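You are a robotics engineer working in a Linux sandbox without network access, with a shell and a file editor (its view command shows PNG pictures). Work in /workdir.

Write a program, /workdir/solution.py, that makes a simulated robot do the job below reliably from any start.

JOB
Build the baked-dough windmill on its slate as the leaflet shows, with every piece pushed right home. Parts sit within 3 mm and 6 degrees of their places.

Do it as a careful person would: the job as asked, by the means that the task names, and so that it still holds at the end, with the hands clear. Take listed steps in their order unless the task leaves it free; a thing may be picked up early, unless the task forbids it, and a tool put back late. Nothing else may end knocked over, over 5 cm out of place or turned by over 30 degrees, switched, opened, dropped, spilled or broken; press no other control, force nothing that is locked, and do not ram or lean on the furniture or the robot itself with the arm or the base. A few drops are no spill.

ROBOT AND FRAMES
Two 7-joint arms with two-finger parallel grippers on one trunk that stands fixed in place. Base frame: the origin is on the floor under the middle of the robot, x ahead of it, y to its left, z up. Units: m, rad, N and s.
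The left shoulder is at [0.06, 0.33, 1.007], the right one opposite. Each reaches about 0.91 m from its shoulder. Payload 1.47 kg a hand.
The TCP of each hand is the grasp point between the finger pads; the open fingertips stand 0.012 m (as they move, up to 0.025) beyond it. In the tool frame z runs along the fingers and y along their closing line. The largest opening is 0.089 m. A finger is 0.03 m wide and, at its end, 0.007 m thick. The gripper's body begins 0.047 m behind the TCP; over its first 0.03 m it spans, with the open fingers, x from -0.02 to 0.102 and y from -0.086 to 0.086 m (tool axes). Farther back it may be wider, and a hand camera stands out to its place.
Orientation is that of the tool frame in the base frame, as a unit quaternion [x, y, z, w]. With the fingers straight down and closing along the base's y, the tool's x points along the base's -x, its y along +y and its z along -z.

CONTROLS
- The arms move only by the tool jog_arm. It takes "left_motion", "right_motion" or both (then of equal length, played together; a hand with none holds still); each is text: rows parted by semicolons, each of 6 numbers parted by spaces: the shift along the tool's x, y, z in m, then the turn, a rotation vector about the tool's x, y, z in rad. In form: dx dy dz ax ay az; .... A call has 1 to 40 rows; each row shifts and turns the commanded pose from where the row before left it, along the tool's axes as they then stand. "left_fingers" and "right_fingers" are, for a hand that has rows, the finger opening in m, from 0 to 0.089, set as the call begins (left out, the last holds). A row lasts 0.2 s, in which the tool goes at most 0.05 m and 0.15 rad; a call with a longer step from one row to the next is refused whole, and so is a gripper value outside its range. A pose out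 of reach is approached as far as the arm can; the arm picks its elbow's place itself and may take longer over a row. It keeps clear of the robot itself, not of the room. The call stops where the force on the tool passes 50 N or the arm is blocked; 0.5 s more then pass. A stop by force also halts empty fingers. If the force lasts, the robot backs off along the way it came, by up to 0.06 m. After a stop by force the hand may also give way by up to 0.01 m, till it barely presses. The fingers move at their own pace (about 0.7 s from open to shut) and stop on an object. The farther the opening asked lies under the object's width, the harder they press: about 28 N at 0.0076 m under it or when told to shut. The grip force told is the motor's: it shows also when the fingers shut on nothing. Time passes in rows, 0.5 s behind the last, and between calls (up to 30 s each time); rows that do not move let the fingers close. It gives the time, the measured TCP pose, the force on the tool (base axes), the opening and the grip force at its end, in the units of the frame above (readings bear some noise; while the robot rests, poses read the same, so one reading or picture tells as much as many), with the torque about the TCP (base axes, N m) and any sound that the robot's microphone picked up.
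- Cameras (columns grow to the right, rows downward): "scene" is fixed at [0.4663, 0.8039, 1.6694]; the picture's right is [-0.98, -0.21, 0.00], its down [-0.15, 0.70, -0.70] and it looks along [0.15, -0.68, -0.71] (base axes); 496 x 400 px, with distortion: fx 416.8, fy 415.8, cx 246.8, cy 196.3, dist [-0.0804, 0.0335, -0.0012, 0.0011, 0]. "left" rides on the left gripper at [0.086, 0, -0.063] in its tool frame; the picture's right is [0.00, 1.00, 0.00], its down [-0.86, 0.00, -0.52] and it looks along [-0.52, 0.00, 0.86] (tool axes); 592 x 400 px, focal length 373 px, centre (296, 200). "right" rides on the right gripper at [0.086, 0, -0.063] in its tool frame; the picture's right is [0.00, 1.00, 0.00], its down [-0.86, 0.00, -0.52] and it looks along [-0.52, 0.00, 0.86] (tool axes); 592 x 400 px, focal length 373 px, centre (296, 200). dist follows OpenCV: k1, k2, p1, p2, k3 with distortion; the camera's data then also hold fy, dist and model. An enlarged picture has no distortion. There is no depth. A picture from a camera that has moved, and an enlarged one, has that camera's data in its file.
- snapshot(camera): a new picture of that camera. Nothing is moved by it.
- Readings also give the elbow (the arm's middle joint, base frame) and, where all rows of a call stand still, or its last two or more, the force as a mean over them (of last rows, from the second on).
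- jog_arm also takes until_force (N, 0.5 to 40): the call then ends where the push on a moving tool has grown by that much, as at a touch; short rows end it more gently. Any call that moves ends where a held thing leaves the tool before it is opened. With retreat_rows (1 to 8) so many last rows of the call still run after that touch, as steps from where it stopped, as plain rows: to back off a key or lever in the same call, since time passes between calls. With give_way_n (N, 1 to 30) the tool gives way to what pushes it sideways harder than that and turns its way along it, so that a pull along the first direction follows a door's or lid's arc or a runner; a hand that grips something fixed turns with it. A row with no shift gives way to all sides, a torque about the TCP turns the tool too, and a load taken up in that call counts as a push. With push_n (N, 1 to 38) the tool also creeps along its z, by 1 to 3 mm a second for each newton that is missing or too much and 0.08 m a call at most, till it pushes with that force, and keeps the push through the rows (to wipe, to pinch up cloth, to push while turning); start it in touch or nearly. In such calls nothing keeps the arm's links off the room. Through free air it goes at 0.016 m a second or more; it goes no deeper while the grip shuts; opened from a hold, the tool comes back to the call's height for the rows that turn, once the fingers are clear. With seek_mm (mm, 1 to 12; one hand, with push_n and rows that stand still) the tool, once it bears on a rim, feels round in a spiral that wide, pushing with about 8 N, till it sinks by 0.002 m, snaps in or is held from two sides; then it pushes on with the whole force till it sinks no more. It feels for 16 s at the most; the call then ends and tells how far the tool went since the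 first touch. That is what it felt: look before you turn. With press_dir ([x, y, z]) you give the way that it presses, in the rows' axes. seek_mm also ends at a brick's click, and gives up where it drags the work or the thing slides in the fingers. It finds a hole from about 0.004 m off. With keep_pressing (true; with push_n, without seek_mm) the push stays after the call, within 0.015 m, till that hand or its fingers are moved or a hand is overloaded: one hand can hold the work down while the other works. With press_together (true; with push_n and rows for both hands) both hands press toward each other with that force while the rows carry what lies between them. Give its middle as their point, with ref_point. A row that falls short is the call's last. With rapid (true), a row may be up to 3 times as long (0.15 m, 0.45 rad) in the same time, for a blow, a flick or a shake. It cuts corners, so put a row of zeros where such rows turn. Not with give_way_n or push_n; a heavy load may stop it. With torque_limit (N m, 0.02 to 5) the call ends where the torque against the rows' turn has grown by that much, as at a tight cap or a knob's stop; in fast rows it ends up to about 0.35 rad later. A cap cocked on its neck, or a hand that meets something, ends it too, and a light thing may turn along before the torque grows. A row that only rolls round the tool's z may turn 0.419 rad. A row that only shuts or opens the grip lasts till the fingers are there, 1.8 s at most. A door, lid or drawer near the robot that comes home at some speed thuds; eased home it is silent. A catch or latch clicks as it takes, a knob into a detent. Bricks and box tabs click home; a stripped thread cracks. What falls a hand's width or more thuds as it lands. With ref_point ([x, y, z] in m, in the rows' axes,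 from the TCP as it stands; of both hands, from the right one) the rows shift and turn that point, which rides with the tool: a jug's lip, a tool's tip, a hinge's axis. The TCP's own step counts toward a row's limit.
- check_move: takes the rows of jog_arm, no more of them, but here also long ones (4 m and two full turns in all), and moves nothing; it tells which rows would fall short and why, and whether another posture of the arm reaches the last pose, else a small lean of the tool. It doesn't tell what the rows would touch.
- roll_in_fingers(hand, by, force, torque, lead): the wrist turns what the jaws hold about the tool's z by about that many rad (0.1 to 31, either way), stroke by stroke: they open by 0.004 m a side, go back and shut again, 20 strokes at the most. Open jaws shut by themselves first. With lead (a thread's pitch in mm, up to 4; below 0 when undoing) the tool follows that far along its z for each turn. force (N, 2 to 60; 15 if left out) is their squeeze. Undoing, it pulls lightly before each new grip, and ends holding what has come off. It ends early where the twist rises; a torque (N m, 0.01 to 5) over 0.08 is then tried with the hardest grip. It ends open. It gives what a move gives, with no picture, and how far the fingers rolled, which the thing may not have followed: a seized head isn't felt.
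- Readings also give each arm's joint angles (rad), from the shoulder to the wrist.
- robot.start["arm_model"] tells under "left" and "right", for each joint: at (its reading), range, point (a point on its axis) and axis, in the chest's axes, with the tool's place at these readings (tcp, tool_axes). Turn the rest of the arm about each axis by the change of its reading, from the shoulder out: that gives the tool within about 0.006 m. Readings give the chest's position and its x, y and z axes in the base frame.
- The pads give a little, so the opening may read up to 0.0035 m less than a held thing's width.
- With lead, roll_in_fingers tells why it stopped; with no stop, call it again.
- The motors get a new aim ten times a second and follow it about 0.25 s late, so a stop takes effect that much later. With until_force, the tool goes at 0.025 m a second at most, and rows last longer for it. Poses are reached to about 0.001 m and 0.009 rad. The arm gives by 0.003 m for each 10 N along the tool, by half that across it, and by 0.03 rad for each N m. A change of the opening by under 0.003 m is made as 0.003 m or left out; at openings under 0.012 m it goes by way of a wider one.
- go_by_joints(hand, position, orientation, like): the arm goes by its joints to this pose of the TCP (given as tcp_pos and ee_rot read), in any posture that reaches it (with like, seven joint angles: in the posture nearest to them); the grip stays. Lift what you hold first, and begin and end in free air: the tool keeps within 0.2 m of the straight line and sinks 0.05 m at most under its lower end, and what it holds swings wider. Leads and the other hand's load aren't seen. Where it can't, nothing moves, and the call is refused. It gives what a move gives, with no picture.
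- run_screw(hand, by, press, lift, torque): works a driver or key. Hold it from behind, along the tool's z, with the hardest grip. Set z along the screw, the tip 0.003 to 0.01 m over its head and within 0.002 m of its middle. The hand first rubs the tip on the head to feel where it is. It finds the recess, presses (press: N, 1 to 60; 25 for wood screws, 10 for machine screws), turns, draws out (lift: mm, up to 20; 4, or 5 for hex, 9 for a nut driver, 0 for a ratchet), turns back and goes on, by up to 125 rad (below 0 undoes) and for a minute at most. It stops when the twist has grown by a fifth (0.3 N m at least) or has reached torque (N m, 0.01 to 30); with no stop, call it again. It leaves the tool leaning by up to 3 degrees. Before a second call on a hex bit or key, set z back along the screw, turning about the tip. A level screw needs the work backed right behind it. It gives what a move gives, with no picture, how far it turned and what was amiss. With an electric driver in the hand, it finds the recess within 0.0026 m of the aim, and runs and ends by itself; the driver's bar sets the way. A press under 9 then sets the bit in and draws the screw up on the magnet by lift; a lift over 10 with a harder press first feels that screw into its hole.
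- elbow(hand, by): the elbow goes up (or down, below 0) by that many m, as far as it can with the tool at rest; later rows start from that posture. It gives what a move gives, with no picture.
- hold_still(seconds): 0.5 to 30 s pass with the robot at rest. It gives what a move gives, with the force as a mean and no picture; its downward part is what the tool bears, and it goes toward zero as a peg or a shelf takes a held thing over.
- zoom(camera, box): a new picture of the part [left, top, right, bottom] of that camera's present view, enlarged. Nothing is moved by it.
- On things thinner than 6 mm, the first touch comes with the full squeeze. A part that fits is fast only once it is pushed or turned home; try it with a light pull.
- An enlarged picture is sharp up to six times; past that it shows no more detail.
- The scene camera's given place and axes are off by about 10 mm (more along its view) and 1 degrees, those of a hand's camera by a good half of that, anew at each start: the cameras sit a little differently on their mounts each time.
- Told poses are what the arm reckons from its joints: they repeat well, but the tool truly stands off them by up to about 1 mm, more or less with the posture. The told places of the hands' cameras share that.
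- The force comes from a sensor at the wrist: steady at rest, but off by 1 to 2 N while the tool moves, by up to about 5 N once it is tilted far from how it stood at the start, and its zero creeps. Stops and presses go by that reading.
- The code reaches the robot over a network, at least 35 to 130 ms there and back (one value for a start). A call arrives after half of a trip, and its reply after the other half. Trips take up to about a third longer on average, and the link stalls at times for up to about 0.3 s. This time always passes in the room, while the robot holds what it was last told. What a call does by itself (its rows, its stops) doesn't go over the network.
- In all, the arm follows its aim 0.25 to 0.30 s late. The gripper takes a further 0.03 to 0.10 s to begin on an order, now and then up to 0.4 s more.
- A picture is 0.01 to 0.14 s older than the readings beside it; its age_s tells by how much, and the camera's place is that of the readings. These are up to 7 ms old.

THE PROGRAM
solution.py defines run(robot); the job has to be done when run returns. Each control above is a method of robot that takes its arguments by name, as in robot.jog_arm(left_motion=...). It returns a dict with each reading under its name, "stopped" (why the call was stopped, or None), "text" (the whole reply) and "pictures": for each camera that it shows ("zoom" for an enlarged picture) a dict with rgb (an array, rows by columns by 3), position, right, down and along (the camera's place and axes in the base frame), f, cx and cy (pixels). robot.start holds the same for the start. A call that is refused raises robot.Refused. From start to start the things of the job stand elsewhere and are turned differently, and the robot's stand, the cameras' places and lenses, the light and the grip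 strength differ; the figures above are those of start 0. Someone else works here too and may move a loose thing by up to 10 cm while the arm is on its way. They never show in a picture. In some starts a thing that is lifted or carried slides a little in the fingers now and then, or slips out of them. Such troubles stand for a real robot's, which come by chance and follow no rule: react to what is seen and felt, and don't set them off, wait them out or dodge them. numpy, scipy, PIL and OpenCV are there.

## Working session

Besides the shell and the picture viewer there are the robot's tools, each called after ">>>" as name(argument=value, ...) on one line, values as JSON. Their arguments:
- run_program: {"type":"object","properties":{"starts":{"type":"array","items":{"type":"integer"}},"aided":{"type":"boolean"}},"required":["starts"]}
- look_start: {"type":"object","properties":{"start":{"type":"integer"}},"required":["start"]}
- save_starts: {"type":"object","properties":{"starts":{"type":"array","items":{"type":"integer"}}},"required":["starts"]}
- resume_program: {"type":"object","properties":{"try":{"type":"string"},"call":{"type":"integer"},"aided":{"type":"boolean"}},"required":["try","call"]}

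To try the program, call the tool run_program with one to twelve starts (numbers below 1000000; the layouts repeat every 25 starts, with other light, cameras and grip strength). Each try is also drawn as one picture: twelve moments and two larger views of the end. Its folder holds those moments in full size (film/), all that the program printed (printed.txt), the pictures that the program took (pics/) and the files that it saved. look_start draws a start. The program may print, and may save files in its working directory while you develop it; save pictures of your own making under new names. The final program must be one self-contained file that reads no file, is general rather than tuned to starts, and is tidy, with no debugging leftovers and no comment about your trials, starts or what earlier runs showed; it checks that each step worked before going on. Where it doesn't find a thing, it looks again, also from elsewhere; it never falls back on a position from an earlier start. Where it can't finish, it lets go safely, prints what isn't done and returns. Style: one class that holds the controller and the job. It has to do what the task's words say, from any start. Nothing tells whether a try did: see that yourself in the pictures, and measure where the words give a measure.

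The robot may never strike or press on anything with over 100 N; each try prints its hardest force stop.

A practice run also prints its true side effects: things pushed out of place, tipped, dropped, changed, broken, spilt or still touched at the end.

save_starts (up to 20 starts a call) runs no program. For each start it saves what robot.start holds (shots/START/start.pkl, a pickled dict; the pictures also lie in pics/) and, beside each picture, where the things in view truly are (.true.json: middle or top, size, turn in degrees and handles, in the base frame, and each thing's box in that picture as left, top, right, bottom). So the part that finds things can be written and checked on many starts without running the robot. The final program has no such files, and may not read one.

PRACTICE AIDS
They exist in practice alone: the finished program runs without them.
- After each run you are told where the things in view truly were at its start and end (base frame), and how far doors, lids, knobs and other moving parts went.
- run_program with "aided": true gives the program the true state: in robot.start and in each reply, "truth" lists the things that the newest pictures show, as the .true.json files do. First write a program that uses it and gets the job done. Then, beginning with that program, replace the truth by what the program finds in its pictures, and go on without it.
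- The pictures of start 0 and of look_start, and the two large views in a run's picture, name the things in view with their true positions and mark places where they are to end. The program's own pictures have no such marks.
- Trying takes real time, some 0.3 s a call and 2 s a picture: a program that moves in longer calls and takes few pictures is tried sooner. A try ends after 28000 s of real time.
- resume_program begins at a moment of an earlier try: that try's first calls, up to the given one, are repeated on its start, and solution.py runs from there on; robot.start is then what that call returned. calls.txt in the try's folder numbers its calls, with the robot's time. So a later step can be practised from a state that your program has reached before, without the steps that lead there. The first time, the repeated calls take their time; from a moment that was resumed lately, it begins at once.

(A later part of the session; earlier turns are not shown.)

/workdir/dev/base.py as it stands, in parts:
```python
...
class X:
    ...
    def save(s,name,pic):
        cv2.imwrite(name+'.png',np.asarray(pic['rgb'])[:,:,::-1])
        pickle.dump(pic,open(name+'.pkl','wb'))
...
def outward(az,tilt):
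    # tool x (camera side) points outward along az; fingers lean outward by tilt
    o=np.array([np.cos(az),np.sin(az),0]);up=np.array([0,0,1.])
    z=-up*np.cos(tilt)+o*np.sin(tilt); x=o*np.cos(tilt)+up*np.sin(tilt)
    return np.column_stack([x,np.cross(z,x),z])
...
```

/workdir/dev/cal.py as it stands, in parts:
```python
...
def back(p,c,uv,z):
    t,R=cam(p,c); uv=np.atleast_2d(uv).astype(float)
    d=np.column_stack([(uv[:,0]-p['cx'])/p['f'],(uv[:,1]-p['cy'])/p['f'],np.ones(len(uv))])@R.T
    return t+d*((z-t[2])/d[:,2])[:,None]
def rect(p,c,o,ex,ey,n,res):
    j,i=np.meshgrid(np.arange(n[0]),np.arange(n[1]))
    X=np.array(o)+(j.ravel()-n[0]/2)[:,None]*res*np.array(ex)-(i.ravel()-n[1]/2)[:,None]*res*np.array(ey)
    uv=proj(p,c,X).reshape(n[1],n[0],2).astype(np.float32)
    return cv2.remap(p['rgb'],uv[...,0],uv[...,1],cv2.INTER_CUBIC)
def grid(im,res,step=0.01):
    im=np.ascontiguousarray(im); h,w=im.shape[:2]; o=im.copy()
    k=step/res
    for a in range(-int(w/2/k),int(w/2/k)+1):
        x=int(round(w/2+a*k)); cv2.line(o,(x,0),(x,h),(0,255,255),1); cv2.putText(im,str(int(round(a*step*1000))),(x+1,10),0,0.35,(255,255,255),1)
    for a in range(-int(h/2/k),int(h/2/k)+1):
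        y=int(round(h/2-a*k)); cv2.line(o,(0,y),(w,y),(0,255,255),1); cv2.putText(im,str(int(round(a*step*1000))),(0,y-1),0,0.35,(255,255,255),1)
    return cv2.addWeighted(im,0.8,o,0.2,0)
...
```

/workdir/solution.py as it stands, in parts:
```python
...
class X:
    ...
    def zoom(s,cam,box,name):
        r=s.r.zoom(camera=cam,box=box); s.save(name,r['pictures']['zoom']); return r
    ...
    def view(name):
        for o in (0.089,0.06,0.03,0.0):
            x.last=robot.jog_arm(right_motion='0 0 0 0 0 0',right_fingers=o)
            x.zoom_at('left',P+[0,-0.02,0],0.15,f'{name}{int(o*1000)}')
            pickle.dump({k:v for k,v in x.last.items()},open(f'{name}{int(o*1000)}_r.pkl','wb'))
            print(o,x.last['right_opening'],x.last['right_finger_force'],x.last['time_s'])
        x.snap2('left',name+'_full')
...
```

```bash
cd /workdir/runs/009_start1; cat printed.txt | cut -c1-200
```

```text
joints left [0.45 0.4  1.1 ] -> [0.4501, 0.4002, 1.1] [-0.48, -0.698, 0.188, 2.45, 0.358, 0.881, -0.461] None 3.0
joints right [ 0.45 -0.3   1.1 ] -> [0.4497, -0.3001, 1.1002] [-0.92, -1.004, 0.661, 2.421, 0.824, 1.133, -0.557] None 6.1
move right [0.5  0.   0.92] -> [0.4984, 0.0002, 0.9195] None []
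[-0.442, 0.581, 0.712, 2.169, 1.555, 1.164, -2.66]
move left [0.5    0.0211 1.0917] -> [0.5003, 0.0217, 1.0906] None []
0.089 0.0887 0.1 14.1
0.06 0.0601 0.1 15.1
0.03 0.0301 0.0 16.4
0.0 0.0 21.8 17.5
taken ['stopped', 'text', 'taken', 'pictures']
time_s: 19.3
left_tcp_pos: [0.5005, 0.0218, 1.0905]
left_ee_rot: [0.682, -0.681, 0.188, 0.188]
left_force: [-0.4, 0.2, 0.8]
left_mean force: [-0.41, 0.34, 0.63]
left_moment: [0.06, -0.07, 0.02]
left_opening: 0.0887
left_finger_force: 0.1
left_joint angles: [0.141, -0.003, 0.284, 1.817, 0.538, 1.147, -1.325]
left_elbow: [0.1071, 0.3088, 1.3]
right_tcp_pos: [0.4985, 0.0001, 0.9195]
right_ee_rot: [-0.499, -0.501, -0.499, 0.501]
right_force: [-0.2, 0.8, -2.2]
right_mean force: [-0.2, 0.83, -2.14]
right_moment: [0.37, 0.09, -0.03]
right_opening: 0.0
right_finger_force: 21.9
right_joint angles: [-0.442, 0.583, 0.712, 2.169, 1.555, 1.166, -2.66]
right_elbow: [0.25, -0.3818, 1.23]
chest position: [-0.0001, 0.0, 1.0069]
chest axes: [[1.0, 0.0, 0.0], [0.0, 1.0, 0.0], [0.0, 0.0, 1.0]]
[ 0.5001 -0.0195  1.1893]
move right [0.5  0.   0.92] -> [0.5002, -0.0002, 0.9198] None []
[-0.442, 0.583, 0.712, 2.162, 1.55, 1.164, -1.082]
0.089 0.0887 0.0 23.8
0.06 0.0601 0.0 24.9
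0.03 0.0301 0.1 25.9
0.0 0.0 22.0 27.1
move left [ 0.5    -0.0989  1.1517] -> [0.4993, -0.0998, 1.1521] None []
move right [0.5  0.   0.92] -> [0.5007, -0.0004, 0.9196] None []
real 55.295313358306885
```

```bash
cd /workdir; cat > dev/t.py <<'E'
import sys; sys.path.insert(0,'dev')
from cal import *
D='runs/009_start1/'
rows=[]
for nm,ax in (('top',1),('side',0)):
    ims=[]
    for o in (89,30,0):
        p=pickle.load(open(D+f'{nm}{o}.pkl','rb')); r=pickle.load(open(D+f'{nm}{o}_r.pkl','rb'))
        P=np.array(r['right_tcp_pos']); R=Rot.from_quat(r['right_ee_rot']).as_matrix()
        off=0 if nm=='top' else o/2000+0.003
        sg=np.sign(R[2,1])
        im=rect(p,np.zeros(6),P-0.02*R[:,2]+(R[:,1]*sg*off if nm=='side' else 0),R[:,ax],R[:,2],(600,480),0.00025)
        ims.append(grid(np.clip(255*(im/200.)**0.6,0,255).astype(np.uint8),0.00025))
    rows.append(np.hstack(ims))
a=[cv2.imread(D+n+'.png')[:,:,::-1] for n in ('wrist','wrist2','side_full')]
rows.append(np.hstack([cv2.resize(i,(600,405)) for i in a]))
cv2.imwrite('dev/v.png',np.vstack(rows)[:,:,::-1])
E
python3 dev/t.py
```

```text
(no output)
```

View /workdir/dev/v.png

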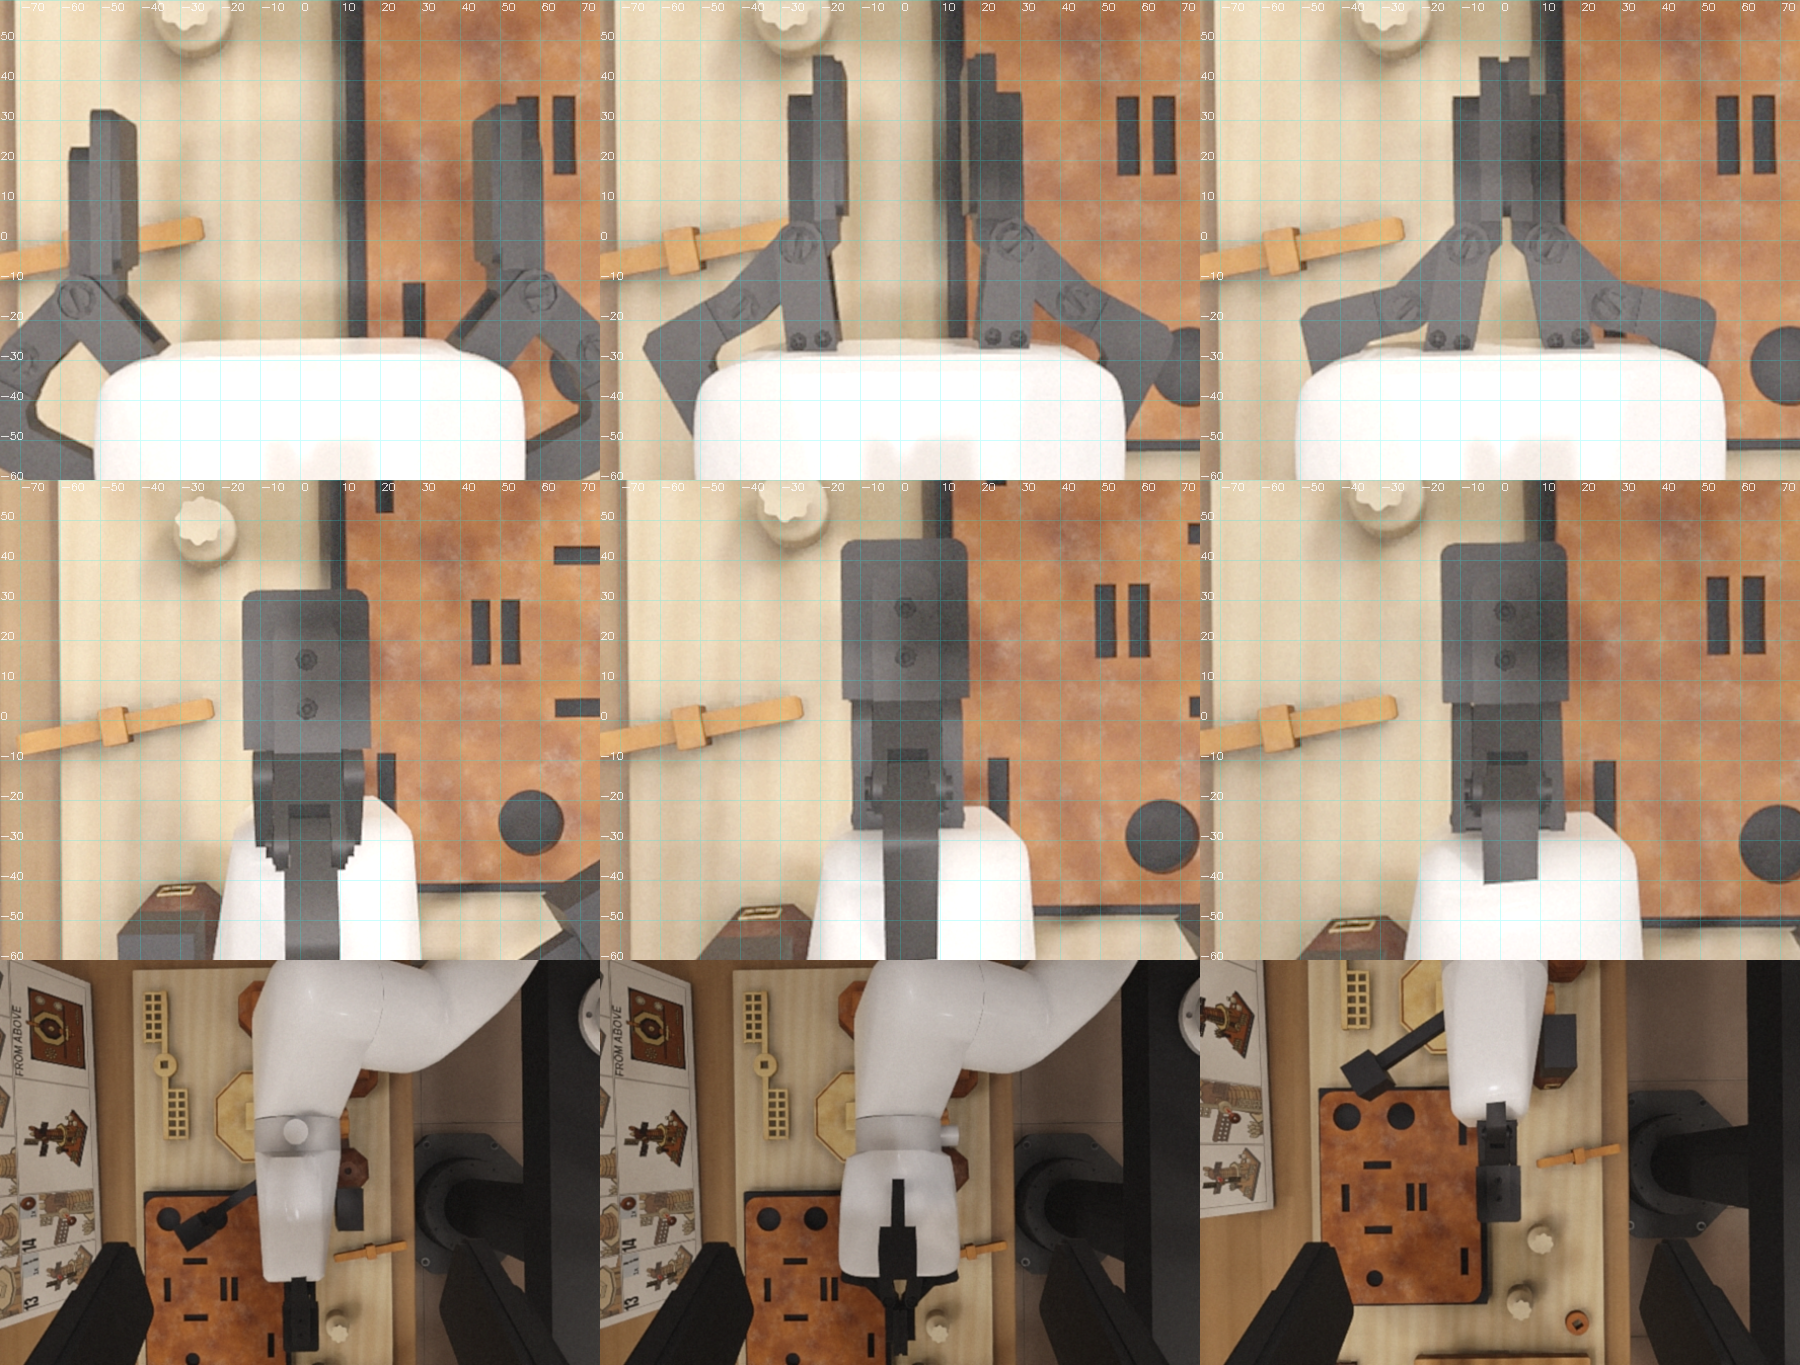

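```bash
cd /workdir
cat > dev/kin.py <<'E'
import numpy as np
from scipy.spatial.transform import Rotation as Rot
class Kin:
    def __init__(s,start,h):
        m=start['arm_model'][h]; c=np.array(start['chest position'])
        s.at=np.array(m['at']); s.rng=np.array(m['range']); s.pt=np.array(m['point'])+c
        s.ax=np.array(m['axis']); s.ax/=np.linalg.norm(s.ax,axis=1)[:,None]
        s.T=np.eye(4); s.T[:3,3]=np.array(m['tcp'])+c; s.T[:3,:3]=np.array(m['tool_axes']).T
    def fk(s,q):
        q=np.atleast_2d(q); n=len(q); R=np.tile(np.eye(3),(n,1,1)); t=np.zeros((n,3)); P=[];A=[]
        for i in range(7):
            P.append(R@s.pt[i]+t); A.append(R@s.ax[i])
            Ri=Rot.from_rotvec((q[:,i]-s.at[i])[:,None]*s.ax[i]).as_matrix()
            t=t+np.einsum('nij,nj->ni',R,s.pt[i]-Ri@s.pt[i]); R=R@Ri
        return R@s.T[:3,3]+t, R@s.T[:3,:3], np.stack(P,1), np.stack(A,1)
    def step(s,q,p,R,w=np.ones(7)):
        tp,tR,P,A=s.fk(q)
        e=np.concatenate([p-tp[0],Rot.from_matrix(R@tR[0].T).as_rotvec()])
        J=np.concatenate([np.cross(A[0],tp[0]-P[0]),A[0]],1).T*w
        return q+w*(J.T@np.linalg.solve(J@J.T+1e-6*np.eye(6),e))
if __name__=='__main__':
    import pickle,sys; sys.path.insert(0,'dev')
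    from base import *
    st=pickle.load(open('shots/1/start.pkl','rb'))
    for h in ('left','right'):
        k=Kin(st,h); p,R,P,A=k.fk(np.zeros(7)); print(np.round(p,4),np.round(R,3),np.round(P,4),np.round(A,3),sep='\n')
    k=Kin(st,'right')
    q=np.array([-0.92, -1.004, 0.661, 2.421, 0.824, 1.133, -0.557]); p0,R0,_,_=k.fk(q); print(p0)
    R1=outward(np.pi/2,np.pi/2); p1=np.array([0.5,0,0.92]); rv=Rot.from_matrix(R0[0].T@R1).as_rotvec()
    for u in np.linspace(0,1,100): q=k.step(q,p0[0]+u*(p1-p0[0]),R0[0]@Rot.from_rotvec(rv*u).as_matrix())
    print(q.round(3),'real [-0.442, 0.581, 0.712, 2.169, 1.555, 1.164, -2.66]')
E
python3 dev/kin.py
```

```text
[[-0.0412  0.33    1.8893]]
[[[-1. -0. -0.]
  [ 0. -1.  0.]
  [-0.  0.  1.]]]
[[[ 0.0599  0.33    1.0069]
  [ 0.0599  0.33    1.0069]
  [ 0.0598  0.33    1.2999]
  [ 0.1123  0.33    1.2999]
  [ 0.0348  0.33    1.6425]
  [ 0.0348  0.33    1.6425]
  [-0.0412  0.33    1.7395]]]
[[[ 0.  0. -1.]
  [ 0.  1.  0.]
  [-0. -0. -1.]
  [ 0.  1. -0.]
  [-0. -0. -1.]
  [ 0.  1. -0.]
  [ 0. -0. -1.]]]
[[-0.0412 -0.3299  1.8892]]
[[[-1.  0.  0.]
  [-0. -1.  0.]
  [ 0.  0.  1.]]]
[[[ 0.0599 -0.33    1.0069]
  [ 0.0599 -0.33    1.0069]
  [ 0.0599 -0.33    1.2999]
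  [ 0.1124 -0.33    1.2999]
  [ 0.0349 -0.33    1.6423]
  [ 0.0349 -0.33    1.6423]
  [-0.0412 -0.33    1.7394]]]
[[[ 0.  0.  1.]
  [ 0.  1.  0.]
  [ 0.  0.  1.]
  [ 0.  1.  0.]
  [ 0. -0.  1.]
  [-0.  1.  0.]
  [ 0.  0.  1.]]]
[[ 0.44972496 -0.30052548  1.10018492]]
[-0.458  0.589  0.732  2.167  1.549  1.151 -2.659] real [-0.442, 0.581, 0.712, 2.169, 1.555, 1.164, -2.66]
```

```bash
cd /workdir
mkdir -p src; cat > src/a_geom.py <<'E'
"""Builds the baked-dough windmill on its slate, in the order of the leaflet."""
from itertools import product
from types import SimpleNamespace

import cv2
import numpy as np
from scipy.spatial import ConvexHull
from scipy.spatial.transform import Rotation

MM = 0.001
X, Y, Z = np.eye(3)


# ---------------------------------------------------------------- poses

def pose(place=(0, 0, 0), turn=(0, 0, 0)):
    """A 4 x 4 pose from a place and a rotation vector or matrix."""
    out = np.eye(4)
    turn = np.asarray(turn, float)
    out[:3, :3] = turn if turn.ndim == 2 else Rotation.from_rotvec(turn).as_matrix()
    out[:3, 3] = place
    return out


def spin(axis, degrees):
    return pose(turn=np.radians(degrees) * np.asarray(axis, float))


def shifted(frame, by):
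    return pose(by) @ frame


def inv(frame):
    return np.linalg.inv(frame)


def apply(frame, points):
    return np.asarray(points) @ frame[:3, :3].T + frame[:3, 3]


def unit(vector):
    return vector / np.maximum(np.linalg.norm(vector, axis=-1, keepdims=True), 1e-12)


def turn_of(matrix):
    return Rotation.from_matrix(matrix[..., :3, :3]).as_rotvec()


def apart(a, b):
    """Distance and angle between two poses."""
    return np.linalg.norm(a[:3, 3] - b[:3, 3]), np.linalg.norm(turn_of(inv(a) @ b))


# ---------------------------------------------------------------- shapes (given in mm)

def solid(corners, colour=None, smooth=False):
    """A convex body with its face planes and edges."""
    hull = ConvexHull(np.asarray(corners, float) * MM)
    edges = []
    for i, (face, beside) in enumerate(zip(hull.simplices, hull.neighbors)):
        for k, j in enumerate(beside):
            one, other = hull.equations[i, :3], hull.equations[j, :3]
            if j > i and one @ other < 0.9999:
                edges.append((*hull.points[np.delete(face, k)], one, other))
    planes = hull.equations[np.unique(hull.equations.round(5), axis=0, return_index=True)[1]]
    return SimpleNamespace(corners=hull.points[hull.vertices], planes=planes, edges=edges, colour=colour,
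                           smooth=smooth, faces=hull.points[hull.simplices], normals=hull.equations[:, :3])


def block(xs, ys, zs, colour=None):
    """A box; a single number is a width about zero."""
    spans = [(-s / 2, s / 2) if np.isscalar(s) else s for s in (xs, ys, zs)]
    return solid(list(product(*spans)), colour)


def ring(radius, z, sides, centre=(0, 0)):
    """A regular polygon that measures radius from its middle to its sides."""
    angles = (np.arange(sides) + 0.5) * 2 * np.pi / sides
    reach = radius / np.cos(np.pi / sides) if sides <= 8 else radius
    return np.column_stack([centre[0] + reach * np.cos(angles), centre[1] + reach * np.sin(angles), np.full(sides, z)])


def turned(profile, sides=24, colour=None, centre=(0, 0)):
    """A convex body about the z axis, from (radius, z) pairs."""
    return solid(np.vstack([ring(r, z, sides, centre) for r, z in profile]), colour, smooth=sides > 8)


def slab(outline, axis, span, colour=None, smooth=False):
    """A convex outline drawn out along an axis."""
    return solid(np.vstack([np.insert(np.asarray(outline, float), axis, s, axis=1) for s in span]), colour, smooth)


def depth_in(body, points):
    """How far points lie outside a convex body (below zero: inside)."""
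    return (points @ body.planes[:, :3].T + body.planes[:, 3]).max(axis=-1)


def inside(solids, holes, points):
    filled = np.any([depth_in(s, points) < 0 for s in solids], axis=0)
    return filled & ~np.any([depth_in(h, points) < 0 for h in holes], axis=0) if holes else filled


def shape(solids, holes=(), lines=(), spacing=2.0):
    """Solids less holes, with points along all edges and over the skin; lines are painted polylines."""
    rows = []
    for body in (*solids, *holes):
        for a, b, one, other in body.edges:
            count = max(1, round(np.linalg.norm(b - a) / (spacing * MM)))
            sharp = one @ other < (0.75 if body.smooth else 0.9)
            rows += [(*(a + (b - a) * (i + 0.5) / count), *unit(b - a), *one, *other, sharp) for i in range(count)]
    rows = np.array(rows)
    angles = (np.arange(16) + 0.37) * np.pi / 8
    across, beside = rows[:, 6:9], np.cross(rows[:, 3:6], rows[:, 6:9])
    probes = rows[:, None, :3] + 0.2 * MM * (np.cos(angles)[:, None] * across[:, None] + np.sin(angles)[:, None] * beside[:, None])
    filled = inside(solids, holes, probes).sum(axis=1)
    rows = rows[np.where(rows[:, 12] > 0, (filled > 0) & (filled < 16) & (filled != 8), (filled > 0) & (filled <= 9))]
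    for line in lines:
        for a, b in zip(np.asarray(line[:-1]) * MM, np.asarray(line[1:]) * MM):
            count = max(1, round(np.linalg.norm(b - a) / (spacing * MM)))
            rows = np.vstack([rows, [(*(a + (b - a) * (i + 0.5) / count), *unit(b - a), *np.zeros(6), 1) for i in range(count)]])
    random = np.random.default_rng(0)
    skin, normals, colours = [], [], []
    for body in solids:
        areas = np.linalg.norm(np.cross(*(body.faces[:, 1:] - body.faces[:, :1]).swapaxes(0, 1)), axis=1) / 2
        picks = random.choice(len(areas), int(areas.sum() / (2 * spacing * MM) ** 2) + 4, p=areas / areas.sum())
        points = np.einsum('ni,nij->nj', random.dirichlet(np.ones(3), len(picks)), body.faces[picks])
        outward = body.normals[picks]
        bare = ~inside(solids, holes, points + 0.2 * MM * outward) & inside(solids, holes, points - 0.2 * MM * outward)
        skin.append(points[bare])
        normals.append(outward[bare])
        colours += [body.colour] * bare.sum()
    corners = np.vstack([s.corners for s in solids])
    middle = (corners.min(axis=0) + corners.max(axis=0)) / 2
    return SimpleNamespace(solids=list(solids), holes=list(holes), points=rows[:, :3], along=rows[:, 3:6], one=rows[:, 6:9],
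                           other=rows[:, 9:12], sharp=rows[:, 12] > 0, skin=np.vstack(skin), normals=np.vstack(normals),
                           colours=np.array(colours), corners=corners, middle=middle,
                           radius=np.linalg.norm(corners - middle, axis=1).max())


def crossing(body, points, rays, margin=0.0):
    """Where rays enter and leave a convex body."""
    slope = rays @ body.planes[:, :3].T
    at = -(points @ body.planes[:, :3].T + body.planes[:, 3] - margin) / np.where(np.abs(slope) < 1e-9, 1e-9, slope)
    return np.where(slope <= -1e-9, at, -np.inf).max(axis=1), np.where(slope > -1e-9, at, np.inf).min(axis=1)


def hides(form, points, eye, margin=-0.05 * MM):
    """Which points the shape hides from the eye; all in the shape's own frame."""
    hidden = np.zeros(len(points), bool)
    rays = unit(eye - points)
    toward = form.middle - points
    near = np.linalg.norm(np.cross(toward, rays), axis=1) < form.radius + abs(margin)
    points, rays = points[near], rays[near]
    if len(points):
        gaps = [crossing(h, points, rays, 0.1 * MM) for h in form.holes]
        for body in form.solids:
            first, last = crossing(body, points, rays, margin)
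            first = np.maximum(first, 0.2 * MM)
            met = last > first
            for begin, end in gaps:
                met &= ~((begin <= first) & (end >= last))
            hidden[near] |= met
    return hidden
E
cat > dev/basefit.py <<'E'
import sys,pickle; sys.path.insert(0,'src'); sys.path.insert(0,'dev')
from a_geom import *
from scipy.optimize import least_squares
from scipy.ndimage import map_coordinates
def mkview(p):
    R=np.column_stack([p['right'],p['down'],p['along']]); u,_,vt=np.linalg.svd(R)
    img=cv2.GaussianBlur(np.asarray(p['rgb'],np.float32),(0,0),0.8)
    return SimpleNamespace(told=pose(p['position'],u@vt),f=p['f'],c=np.array([p['cx'],p['cy']])-0.5,img=img,rgb=p['rgb'])
def project(v,cam,P):
    Q=apply(inv(cam),P); return v.c+v.f*Q[...,:2]/Q[...,2:]
def search(v,uv,m,L):
    s=np.arange(-L-1,L+1.01,0.5); t=np.stack([-m[:,1],m[:,0]],1)
    prof=0
    for k in (-1.5,0,1.5):
        g=(uv[:,None]+s[None,:,None]*m[:,None]+k*t[:,None]).astype(np.float32)
        prof=prof+cv2.remap(v.img,g[...,0],g[...,1],cv2.INTER_LINEAR,borderMode=cv2.BORDER_REPLICATE)/3
    G=np.linalg.norm(prof[:,2:]-prof[:,:-2],axis=2); s=s[1:-1]
    pk=(G[:,1:-1]>=G[:,2:])&(G[:,1:-1]>G[:,:-2])
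    sc=np.where(pk,np.minimum(G[:,1:-1],25)*np.exp(-0.5*(s[1:-1]/(L*0.6))**2),0)
    i=sc.argmax(1)+1; n=np.arange(len(i)); a,b,c=G[n,i-1],G[n,i],G[n,i+1]
    return s[i]+0.25*(a-c)/np.minimum(a-2*b+c,-1e-6), b*(sc.max(1)>0)
if __name__=='__main__':
    # rim model: list of (name) params in mm
    D=dict(sl=31.5,sw=9.2,back=62,door=-11,sx=36.5,sy=25.5,step=-25.5,fx=73,fy=-71,hx=-91,hy=30,hr=9.7,kx=91.7,k1=59,k2=-2,kr=15.8,sl2=31.5,sw2=9.2,sl3=31.5,sw3=9.2,x0=0.,W=120.,H=90.)
    keys=list(D)
    def rim(d):
        P=[];T=[]
        def rect(cx,cy,w,h):
            for u in np.linspace(-.4,.4,7):
                for sg in (-1,1):
                    P.append([cx+u*w,cy+sg*h/2,0]);T.append([1,0,0]);P.append([cx+sg*w/2,cy+u*h*0.8,0]);T.append([0,1,0])
        def circ(cx,cy,r):
            for a in np.linspace(0,2*np.pi,24,endpoint=False):
                P.append([cx+r*np.cos(a),cy+r*np.sin(a),0]);T.append([-np.sin(a),np.cos(a),0])
        x0=d['x0']
        rect(x0,d['back'],d['sl'],d['sw']);rect(x0,d['door'],d['sl'],d['sw']);rect(x0,d['step'],d['sl2'],d['sw2'])
        for s in (-1,1): rect(x0+s*d['sx'],d['sy'],d['sw'],d['sl']);rect(s*d['fx'],d['fy'],d['sl3'],d['sw3'])
        circ(d['hx'],d['hy'],d['hr']);circ(d['kx'],d['k1'],d['kr']);circ(d['kx'],d['k2'],d['kr'])
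        for u in np.linspace(-.8,.8,15):
            for sg in (-1,1):
                P.append([u*d['W'],sg*d['H'],-0.3]);T.append([1,0,0]);P.append([sg*d['W'],u*d['H']*.9,-0.3]);T.append([0,1,0])
        return np.array(P)*MM,np.array(T,float)
    B=pose([0.61,0.02,0.774],[0,0,-np.pi/2])
    for h,names in (('right',[f'base_right{i}' for i in range(6)]+[f'base_z{i}' for i in range(6)]),('left',[f'base_left{i}' for i in range(6)])):
        V=[mkview(pickle.load(open(f'runs/008_start1/{n}.pkl','rb'))) for n in names]
        # coarse: shift search on first view
        P,T=rim(D); x=np.zeros(6+len(keys)+6*len(V)); x[6:6+len(keys)]=list(D.values())
        def cam(x,i): 
            e=x[6+len(keys)+6*i:][:6]
            return V[i].told@pose(x[:3]*MM,x[3:6]*MM)@pose(e[:3]*MM,e[3:]*MM)
        def geo(x,i):
            P,T=rim(dict(zip(keys,x[6:6+len(keys)]))); uv=project(V[i],cam(x,i),apply(B,P)); t=unit(project(V[i],cam(x,i),apply(B,P+T*1e-4))-uv)
            return uv,np.stack([-t[:,1],t[:,0]],1)
        best=(0,)
        for dx,dy,dz in product(np.arange(-12,12,1.),np.arange(-12,12,1.),(-8,-4,0,4,8)):
            x[:3]=dx,dy,dz; uv=project(V[0],cam(x,0),apply(B,P)); 
            if 'm' not in dir(): m=geo(x,0)[1]
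            g=lambda q: cv2.remap(V[0].img,q[None,:,0].astype(np.float32),q[None,:,1].astype(np.float32),1)[0]
            sc=np.linalg.norm(g(uv+m)-g(uv-m),axis=1).sum()
            if sc>best[0]: best=(sc,dx,dy,dz)
        x[:3]=best[1:]; print(best)
        for L,free in ((6,0),(6,0),(4,0),(3,1),(2,1),(1.5,1),(1.5,1)):
            obs=[]
            for i,v in enumerate(V):
                uv,m=geo(x,i); k=v.f/373; d,g=search(v,uv,m,L*k**0.7)
                ok=(g>4)&(uv[:,0]>5)&(uv[:,0]<586)&(uv[:,1]>5)&(uv[:,1]<394)
                obs.append((ok,(uv+d[:,None]*m)[ok],m[ok]))
            def res(x):
                P,T=rim(dict(zip(keys,x[6:6+len(keys)]))); W=apply(B,P)
                r=[((project(V[i],cam(x,i),W[ok])-u)*m).sum(1)/0.4 for i,(ok,u,m) in enumerate(obs)]
                return np.concatenate(r+[(x[6:6+len(keys)]-list(D.values()))*(0.5 if free else 30),x[6+len(keys):]*np.tile([3,3,3,1,1,1.],len(V))])
            o=least_squares(res,x,loss='cauchy',f_scale=1.5 if free else 4,max_nfev=12); x=o.x
        print(h,x[:6].round(2),'med',np.median(abs(o.fun))*0.4); print({k:round(float(v),2) for k,v in zip(keys,x[6:])}); print(x[6+len(keys):].reshape(-1,6).round(1)[:7])
        np.save(f'dev/cal1_{h}.npy',x[:6]*MM); del m
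E
time python3 dev/basefit.py
```

```text
(np.float32(21615.732), np.float64(-8.0), np.float64(1.0), 8)
right [ -4.85   1.43  11.97   1.28 -10.28   0.51] med 0.09936752702030183
{'sl': 31.2, 'sw': 9.18, 'back': 61.04, 'door': -11.04, 'sx': 36.04, 'sy': 25.02, 'step': -25.04, 'fx': 72.07, 'fy': -70.1, 'hx': -90.12, 'hy': 30.0, 'hr': 9.55, 'kx': 90.07, 'k1': 58.0, 'k2': -1.99, 'kr': 15.61, 'sl2': 31.23, 'sw2': 9.1, 'sl3': 31.11, 'sw3': 9.12, 'x0': -0.01, 'W': 118.18, 'H': 88.12}
[[ 0.1 -0.  -0.  -0.1  0.2  0.1]
 [-0.7  0.4 -1.1  0.3 -0.3  0.8]
 [-1.5 -0.1  0.4 -0.3  0.2 -1.2]
 [ 1.1 -0.7 -0.2  0.3  0.5  1.6]
 [-2.6 -1.2 -0.4  3.7 -0.8  0.1]
 [-0.  -0.  -0.1  0.   0.8  0.6]
 [ 0.   0.2  0.2  0.1  0.1 -0.3]]
(np.float32(17494.547), np.float64(3.0), np.float64(2.0), -8)
left [ 3.81  2.01 -4.95 -0.69 -4.18 13.89] med 0.07194915979423601
{'sl': 31.18, 'sw': 8.96, 'back': 61.35, 'door': -11.08, 'sx': 36.23, 'sy': 25.14, 'step': -25.16, 'fx': 72.45, 'fy': -70.48, 'hx': -90.58, 'hy': 30.14, 'hr': 9.44, 'kx': 90.62, 'k1': 58.4, 'k2': -2.0, 'kr': 15.6, 'sl2': 31.13, 'sw2': 8.96, 'sl3': 31.17, 'sw3': 8.97, 'x0': -0.03, 'W': 118.77, 'H': 88.64}
[[ 0.  -0.  -0.1  0.4 -0.6  0. ]
 [ 2.2  0.3  0.2 -0.6  0.4  0.6]
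 [ 0.  -0.6 -0.2 -0.2 -0.3 -0.7]
 [-1.1 -2.5 -0.5  0.5  0.4  0. ]
 [-0.3  0.1  0.2  0.7 -2.7 -1.7]
 [ 0.6  0.1  1.  -1.6  0.9  1.7]]
real	0m8.759s
user	0m15.642s
sys	0m0.140s
```

```bash
cd /workdir
cat > src/b_arm.py <<'E'


# ---------------------------------------------------------------- arm

def arm_model(start, hand):
    told = start['arm_model'][hand]
    chest = pose(start['chest position'], np.array(start['chest axes']).T)
    arm = SimpleNamespace(at=np.array(told['at']), limits=np.array(told['range']), points=apply(chest, told['point']),
                          axes=unit(np.array(told['axis']) @ chest[:3, :3].T),
                          tool=chest @ pose(told['tcp'], Rotation.from_matrix(np.array(told['tool_axes']).T).as_matrix()))
    tool, points, axes = (part[0] for part in forward(arm, np.zeros((1, 7))))
    arm.at, arm.tool, arm.points, arm.axes = np.zeros(7), tool, points, axes
    arm.shoulder, arm.sense = points[1], np.sign(axes.sum(axis=1))
    return arm


def forward(arm, angles):
    """Tool poses, joint places and joint axes for rows of joint angles."""
    frames = np.tile(np.eye(4), (len(angles), 1, 1))
    points, axes = [], []
    for point, axis, change in zip(arm.points, arm.axes, (angles - arm.at).T):
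        points.append(frames[:, :3, :3] @ point + frames[:, :3, 3])
        axes.append(frames[:, :3, :3] @ axis)
        step = np.tile(np.eye(4), (len(angles), 1, 1))
        step[:, :3, :3] = Rotation.from_rotvec(change[:, None] * axis).as_matrix()
        step[:, :3, 3] = point - step[:, :3, :3] @ point
        frames = frames @ step
    return frames @ arm.tool, np.stack(points, axis=1), np.stack(axes, axis=1)


def posture(arm, tools):
    """Elbow-up joint angles for tool poses, and how much room (m) each leaves to stretch or limits."""
    upper, fore = arm.points[3] - arm.shoulder, arm.points[5] - arm.points[3]
    hand = arm.tool[:3, 3] - arm.points[5]
    long_upper, long_fore = np.linalg.norm(upper), np.linalg.norm(fore)
    along = tools[:, :3, 2]
    foot = tools[:, :3, 3] - hand[2] * along - arm.shoulder
    inward = -foot
    for _ in range(12):
        wrist = foot - hand[0] * unit(inward - along * (inward * along).sum(axis=1, keepdims=True))
        far = np.linalg.norm(wrist, axis=1)
        swing = np.arctan2(wrist[:, 1], wrist[:, 0])
        span = np.clip(far, 0.1, long_upper + long_fore - 1e-6)
        bend = np.arccos((span ** 2 - long_upper ** 2 - long_fore ** 2) / (2 * long_upper * long_fore))
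        lean = np.arccos(wrist[:, 2] / far) - np.arctan2(long_fore * np.sin(bend), long_upper + long_fore * np.cos(bend))
        pitch = lean + bend - np.arctan2(fore[0], fore[2])
        forearm = Rotation.from_euler('ZY', np.column_stack([swing, pitch])).as_matrix()
        inward = -forearm[:, :, 2]
    rest = forearm.swapaxes(1, 2) @ tools[:, :3, :3] @ arm.tool[:3, :3].T
    roll = np.arctan2(-rest[:, 1, 2], -rest[:, 0, 2])
    flex = -np.arccos(np.clip(rest[:, 2, 2], -1, 1))
    twist = np.arctan2(-rest[:, 2, 1], rest[:, 2, 0])
    lean = lean - np.arctan2(upper[0], upper[2])
    angles = np.column_stack([swing, lean, 0 * lean, pitch - lean, roll, flex, twist]) * arm.sense
    return angles, far
E
cat > dev/t.py <<'E'
import sys,pickle
src=open('src/a_geom.py').read()+open('src/b_arm.py').read(); exec(src)
st=pickle.load(open('shots/1/start.pkl','rb'))
for h in ('left','right'):
    a=arm_model(st,h); print(a.sense)
    q=np.array([st[h+'_joint angles'],[0.5,0.688,0.,0.829,0,1.625,-2.63],[0.2,0.2,0,1.6,0.5,0.8,-0.3]])
    T,P,A=forward(a,q); print(T[:,:3,3].round(4),st[h+'_tcp_pos'],T[1].round(2)); print((P[1]).round(3))
E
python3 dev/t.py
```

```text
[-1.  1. -1.  1. -1.  1. -1.]
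[[0.4098 0.215  1.0679]
 [0.6218 0.0229 1.049 ]
 [0.6916 0.1412 1.1238]] [0.4103, 0.2155, 1.0681] [[-1.   -0.01 -0.    0.62]
 [-0.01  1.    0.    0.02]
 [ 0.    0.   -1.    1.05]
 [ 0.    0.    0.    1.  ]]
[[0.06  0.33  1.007]
 [0.06  0.33  1.007]
 [0.223 0.241 1.233]
 [0.259 0.221 1.2  ]
 [0.555 0.059 1.296]
 [0.555 0.059 1.296]
 [0.622 0.023 1.199]]
[1. 1. 1. 1. 1. 1. 1.]
[[ 0.4533 -0.0969  1.0156]
 [ 0.6218 -0.023   1.0488]
 [ 0.6917 -0.1412  1.1238]] [0.453, -0.0968, 1.015] [[-1.    0.01 -0.    0.62]
 [ 0.01  1.   -0.   -0.02]
 [ 0.   -0.   -1.    1.05]
 [ 0.    0.    0.    1.  ]]
[[ 0.06  -0.33   1.007]
 [ 0.06  -0.33   1.007]
 [ 0.223 -0.241  1.233]
 [ 0.259 -0.221  1.2  ]
 [ 0.555 -0.059  1.296]
 [ 0.555 -0.059  1.296]
 [ 0.622 -0.023  1.199]]
```

```bash
cd /workdir; python3 - <<'E'
s=open('src/b_arm.py').read()
s=s.replace("roll = np.arctan2(-rest[:, 1, 2], -rest[:, 0, 2])","roll = np.arctan2(rest[:, 1, 2], rest[:, 0, 2])")
s=s.replace("flex = -np.arccos","flex = np.arccos").replace("twist = np.arctan2(-rest[:, 2, 1], rest[:, 2, 0])","twist = np.arctan2(rest[:, 2, 1], -rest[:, 2, 0])")
s=s.replace('''    """Elbow-up joint angles for tool poses, and how much room (m) each leaves to stretch or limits."""''','''    """Elbow-up joint angles for tool poses, and the room (m) that each leaves to full stretch."""''')
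s=s.replace("    return angles, far\n","    return angles, long_upper + long_fore - far\n")
s+='''

def miss(tools, goals):
    return np.concatenate([goals[:, :3, 3] - tools[:, :3, 3], turn_of(goals[:, :3, :3] @ tools[:, :3, :3].swapaxes(1, 2))], axis=1)


def follow(arm, angles, goals):
    """One least-motion step of the joints toward the goals, as the arm itself makes it."""
    tools, points, axes = forward(arm, angles)
    rates = np.concatenate([np.cross(axes, tools[:, None, :3, 3] - points), axes], axis=2)
    pull = np.linalg.solve(rates.swapaxes(1, 2) @ rates + 1e-5 * np.eye(6), miss(tools, goals)[..., None])
    return angles + (rates @ pull)[..., 0]


def at_ease(arm, angles, goals):
    """Whether postures meet their goals well within the limits and clear of the arm's own foot."""
    tools, points, _ = forward(arm, angles)
    error = miss(tools, goals)
    wrist = points[:, 5] - arm.shoulder
    return ((np.linalg.norm(error[:, :3], axis=1) < 0.004) & (np.linalg.norm(error[:, 3:], axis=1) < 0.02)
            & np.all((angles > arm.limits[:, 0] + 0.12) & (angles < arm.limits[:, 1] - 0.12), axis=1)
            & (angles[:, 3] < 2.75) & (angles[:, 5] > 0.15) & (angles[:, 5] < 2.7)
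            & (np.linalg.norm(wrist[:, :2], axis=1) > np.where(wrist[:, 2] < 0.1, 0.2, 0.14)))
'''
open('src/b_arm.py','w').write(s)
E
cat > dev/ctl.py <<'E'

import pickle
CAM=pose([0.086,0,-0.063],np.array([[0,1,0],[-0.8566,0,-0.516],[-0.516,0,0.8566]]).T)
def outward(p,az,tilt):
    az,tilt=np.radians([az,tilt]); o=np.array([np.cos(az),np.sin(az),0])
    z=-Z*np.cos(tilt)+o*np.sin(tilt); x=o*np.cos(tilt)+Z*np.sin(tilt)
    return pose(p,np.column_stack([x,np.cross(z,x),z]))
def tip(o): return 0.012+np.sqrt(.055**2-(.035465-(.0887-o)/2)**2)-.042039
class Ctl:
    def __init__(s,robot):
        s.r=robot; s.now=robot.start
        s.arms={h:arm_model(robot.start,h) for h in ('left','right')} if 'arm_model' in robot.start else {h:arm_model(ST,h) for h in ('left','right')}
        s.cmd={h:s.tool(h) for h in s.arms}
    def tool(s,h): return pose(s.now[h+'_tcp_pos'],Rotation.from_quat(s.now[h+'_ee_rot']).as_matrix())
    def jog(s,h,path,fingers=None,rest=1,log=None,**kw):
        rows=[]; at=s.cmd[h]
        for T in path:
            d,a=apart(at,T); n=max(1,int(np.ceil(max(d/kw.get('_step',0.045),a/0.14)))); rv=turn_of(inv(at)@T); p0=at.copy()
            for i in range(1,n+1):
                nx=pose(p0[:3,3]+(T[:3,3]-p0[:3,3])*i/n,p0[:3,:3]@Rotation.from_rotvec(rv*i/n).as_matrix())
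                D=inv(at)@nx; rows.append([*D[:3,3],*turn_of(D)]); at=nx
        kw.pop('_step',0)
        rows+=[[0]*6]*rest
        while rows:
            a={h+'_motion':';'.join(' '.join('%.6f'%v for v in r) for r in rows[:40])}; rows=rows[40:]
            if fingers is not None: a[h+'_fingers']=fingers
            s.now=s.r.jog_arm(**a,**kw)
        s.cmd[h]=at
        e=miss(s.tool(h)[None],at[None])[0]
        if s.now['stopped'] or 'push_n' in kw or np.linalg.norm(e[:3])>0.004: s.cmd[h]=s.tool(h)
        extra=[l for l in s.now['text'].split('\n') if not l.startswith(('left_','right_','chest','time_s','left joints','right joints'))]
        if log is not None or extra: print(log,'t',s.now['time_s'],s.now[h+'_tcp_pos'],'err',(e*1000).round(1),'F',s.now[h+'_force'],'o',s.now[h+'_opening'],s.now[h+'_finger_force'],extra)
        return s.now
    def go(s,h,T,**kw):
        arm=s.arms[h]; q0=np.array(s.now[h+'_joint angles']); q1,room=posture(arm,T[None])
        if not at_ease(arm,q1,T[None])[0]: print('NOT AT EASE',h,T[:3,3],q1.round(2),room); return False
        n=max(2,int(np.abs(q1[0]-q0).max()/0.07)); u=np.linspace(0,1,n+1)[1:,None]
        path=forward(arm,q0+u*(q1[0]-q0))[0]
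        lo=np.minimum(s.tool(h)[2,3],T[2,3]); path[:,2,3]=np.maximum(path[:,2,3],lo)
        s.jog(h,list(path[:-1])+[T],**kw); return True
    def reset(s,h,T):
        q=posture(s.arms[h],T[None])[0][0]
        s.now=s.r.go_by_joints(hand=h,position=T[:3,3].tolist(),orientation=Rotation.from_matrix(T[:3,:3]).as_quat().tolist(),like=q.tolist()); s.cmd[h]=T
    def settle(s,h,T,log=None):
        for i in range(3):
            e=miss(s.tool(h)[None],T[None])[0]
            if np.linalg.norm(e[:3])<0.0002 and np.linalg.norm(e[3:])<0.003: break
            s.jog(h,[T@inv(s.tool(h))@s.cmd[h]],rest=2,log=log)
    def pic(s,h,name,pt=None,size=None):
        if pt is None: p=s.r.snapshot(camera=h)['pictures'][h]
        else:
            c=apply(inv(s.tool(h)@CAM),pt); u=296+373.3*c[0]/c[2]; v=200+373.3*c[1]/c[2]
            hh=max(34,min(200,373.3*size/c[2]/2)); w=hh*1.48; u=np.clip(u,w,592-w); v=np.clip(v,hh,400-hh)
            p=s.r.zoom(camera=h,box=[int(u-w),int(v-hh),int(u+w),int(v+hh)])['pictures']['zoom']
        p['now']={k:v for k,v in s.now.items() if k not in('pictures','arm_model')}; p['hand']=h
        pickle.dump(p,open(name+'.pkl','wb')); return p
    def truth(s,*names):
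        for t in s.r.snapshot(camera='scene').get('truth',[]):
            if t['name'] in names: print('   truth',t['name'],t['centre'],t['yaw'],t['tilt'])
def camat(target,az,lean,dist,roll=0):
    T=outward([0,0,0],az,31.07+lean)@CAM@spin(Z,roll); T[:3,3]=np.array(target)-T[:3,2]*dist
    return T@inv(CAM)
E
cat > dev/e1.py <<'E'
def run(robot):
    c=Ctl(robot); h='left'
    c.reset('left',outward([0.42,0.40,1.05],0,10)); c.reset('right',outward([0.42,-0.35,1.05],0,10)); print(c.now['left_joint angles'],c.now['right_joint angles'])
    B=[0.61,0.02,0.774]
    for i,(az,lean,d,roll) in enumerate([(0,0,0.27,0),(-30,25,0.29,0),(-30,-25,0.26,0),(-30,0,0.26,70),(-30,0,0.26,-70),(0,0,0.2,0)]):
        c.go(h,camat(B,az,lean,d,roll),rest=0,log='go'); c.jog(h,[],log='r1'); c.jog(h,[],log='r2') if i<2 else 0; c.pic(h,f'base_left{i}')
    # door wall, end grip
    G=outward([0.422,0.365,0.818-0.018+tip(0.08)],0,0)
    c.go(h,shifted(G,[0,0,0.1]),log='over'); c.jog(h,[shifted(G,[0,0,0.03])],log='pre'); c.settle(h,shifted(G,[0,0,0.03]),log='settle')
    c.jog(h,[G],log='down',_step=0.01); c.jog(h,[],fingers=0.07,log='grip')
    c.jog(h,[shifted(G,[0,0,0.015])],log='lift',_step=0.005); c.jog(h,[shifted(G,[0,0,0.1])],log='lift2'); c.pic(h,'held')
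    P=outward([0.61-0.011,0.02,G[2,3]+0.008],0,0)
    c.go(h,shifted(P,[0,0,0.08]),log='over'); c.jog(h,[shifted(P,[0,0,0.014])],log='pre'); c.settle(h,shifted(P,[0,0,0.014]),log='settle'); c.pic(h,'hover'); c.truth('door wall')
    c.jog(h,[shifted(P,[0,0,-0.006])],log='insert',_step=0.002,until_force=4); c.truth('door wall')
    c.jog(h,[],rest=10,push_n=15,log='push'); c.truth('door wall','windmill base')
    c.jog(h,[],fingers=0.089,log='open'); c.jog(h,[shifted(P,[0,0,0.1])],log='up'); c.truth('door wall','windmill base')
    # two-window wall, face grip, deliberately 2 mm off
    G=outward([0.474,0.365,0.818-0.018+tip(0.008)],-90,0)
    c.go(h,shifted(G,[0,0,0.1]),fingers=0.022,log='over'); c.jog(h,[shifted(G,[0,0,0.03])],log='pre'); c.settle(h,shifted(G,[0,0,0.03]),log='settle')
    c.jog(h,[G],log='down',_step=0.01); c.jog(h,[],fingers=0.0,log='grip')
    c.jog(h,[shifted(G,[0,0,0.015])],log='lift',_step=0.005); c.jog(h,[shifted(G,[0,0,0.1])],log='lift2'); c.pic(h,'held2')
    P=outward([0.61+0.061+0.002,0.02,G[2,3]+0.008],-90,0)
    c.go(h,shifted(P,[0,0,0.08]),log='over'); c.jog(h,[shifted(P,[0,0,0.014])],log='pre'); c.settle(h,shifted(P,[0,0,0.014]),log='settle'); c.pic(h,'hover2'); c.truth('two-window wall')
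    c.jog(h,[shifted(P,[0,0,-0.006])],log='insert',_step=0.002,until_force=4); c.truth('two-window wall')
    c.jog(h,[],rest=10,push_n=15,seek_mm=4,log='seek'); c.truth('two-window wall','windmill base')
    c.jog(h,[],fingers=0.022,log='open'); c.jog(h,[shifted(P,[0,0,0.1])],log='up'); c.truth('two-window wall','windmill base')
E
cat src/a_geom.py src/b_arm.py dev/ctl.py dev/e1.py > solution.py
cat > dev/t.py <<'E'
exec(open('solution.py').read())
st=pickle.load(open('shots/1/start.pkl','rb'))
rg=np.random.default_rng(0)
for h in ('left','right'):
    a=arm_model(st,h)
    T=np.array([outward([rg.uniform(.35,.8),rg.uniform(-.1,.4)*(1 if h=='left' else -1),rg.uniform(.78,1)],rg.uniform(-90,90),rg.uniform(-20,90))@spin(Z,rg.uniform(-180,180)) for i in range(2000)])
    q,room=posture(a,T); e=miss(forward(a,q)[0],T); ok=room>0
    print(ok.mean(),np.percentile(np.linalg.norm(e[ok,:3],axis=1),[50,90,95,99]),at_ease(a,q,T).mean())
E
python3 dev/t.py
```

```text
0.8885 [7.98994301e-05 1.34847247e-04 8.50325475e-03 1.22514772e-01] 0.7255
0.8995 [0.00017025 0.0002427  0.01793598 0.14082909] 0.749
```

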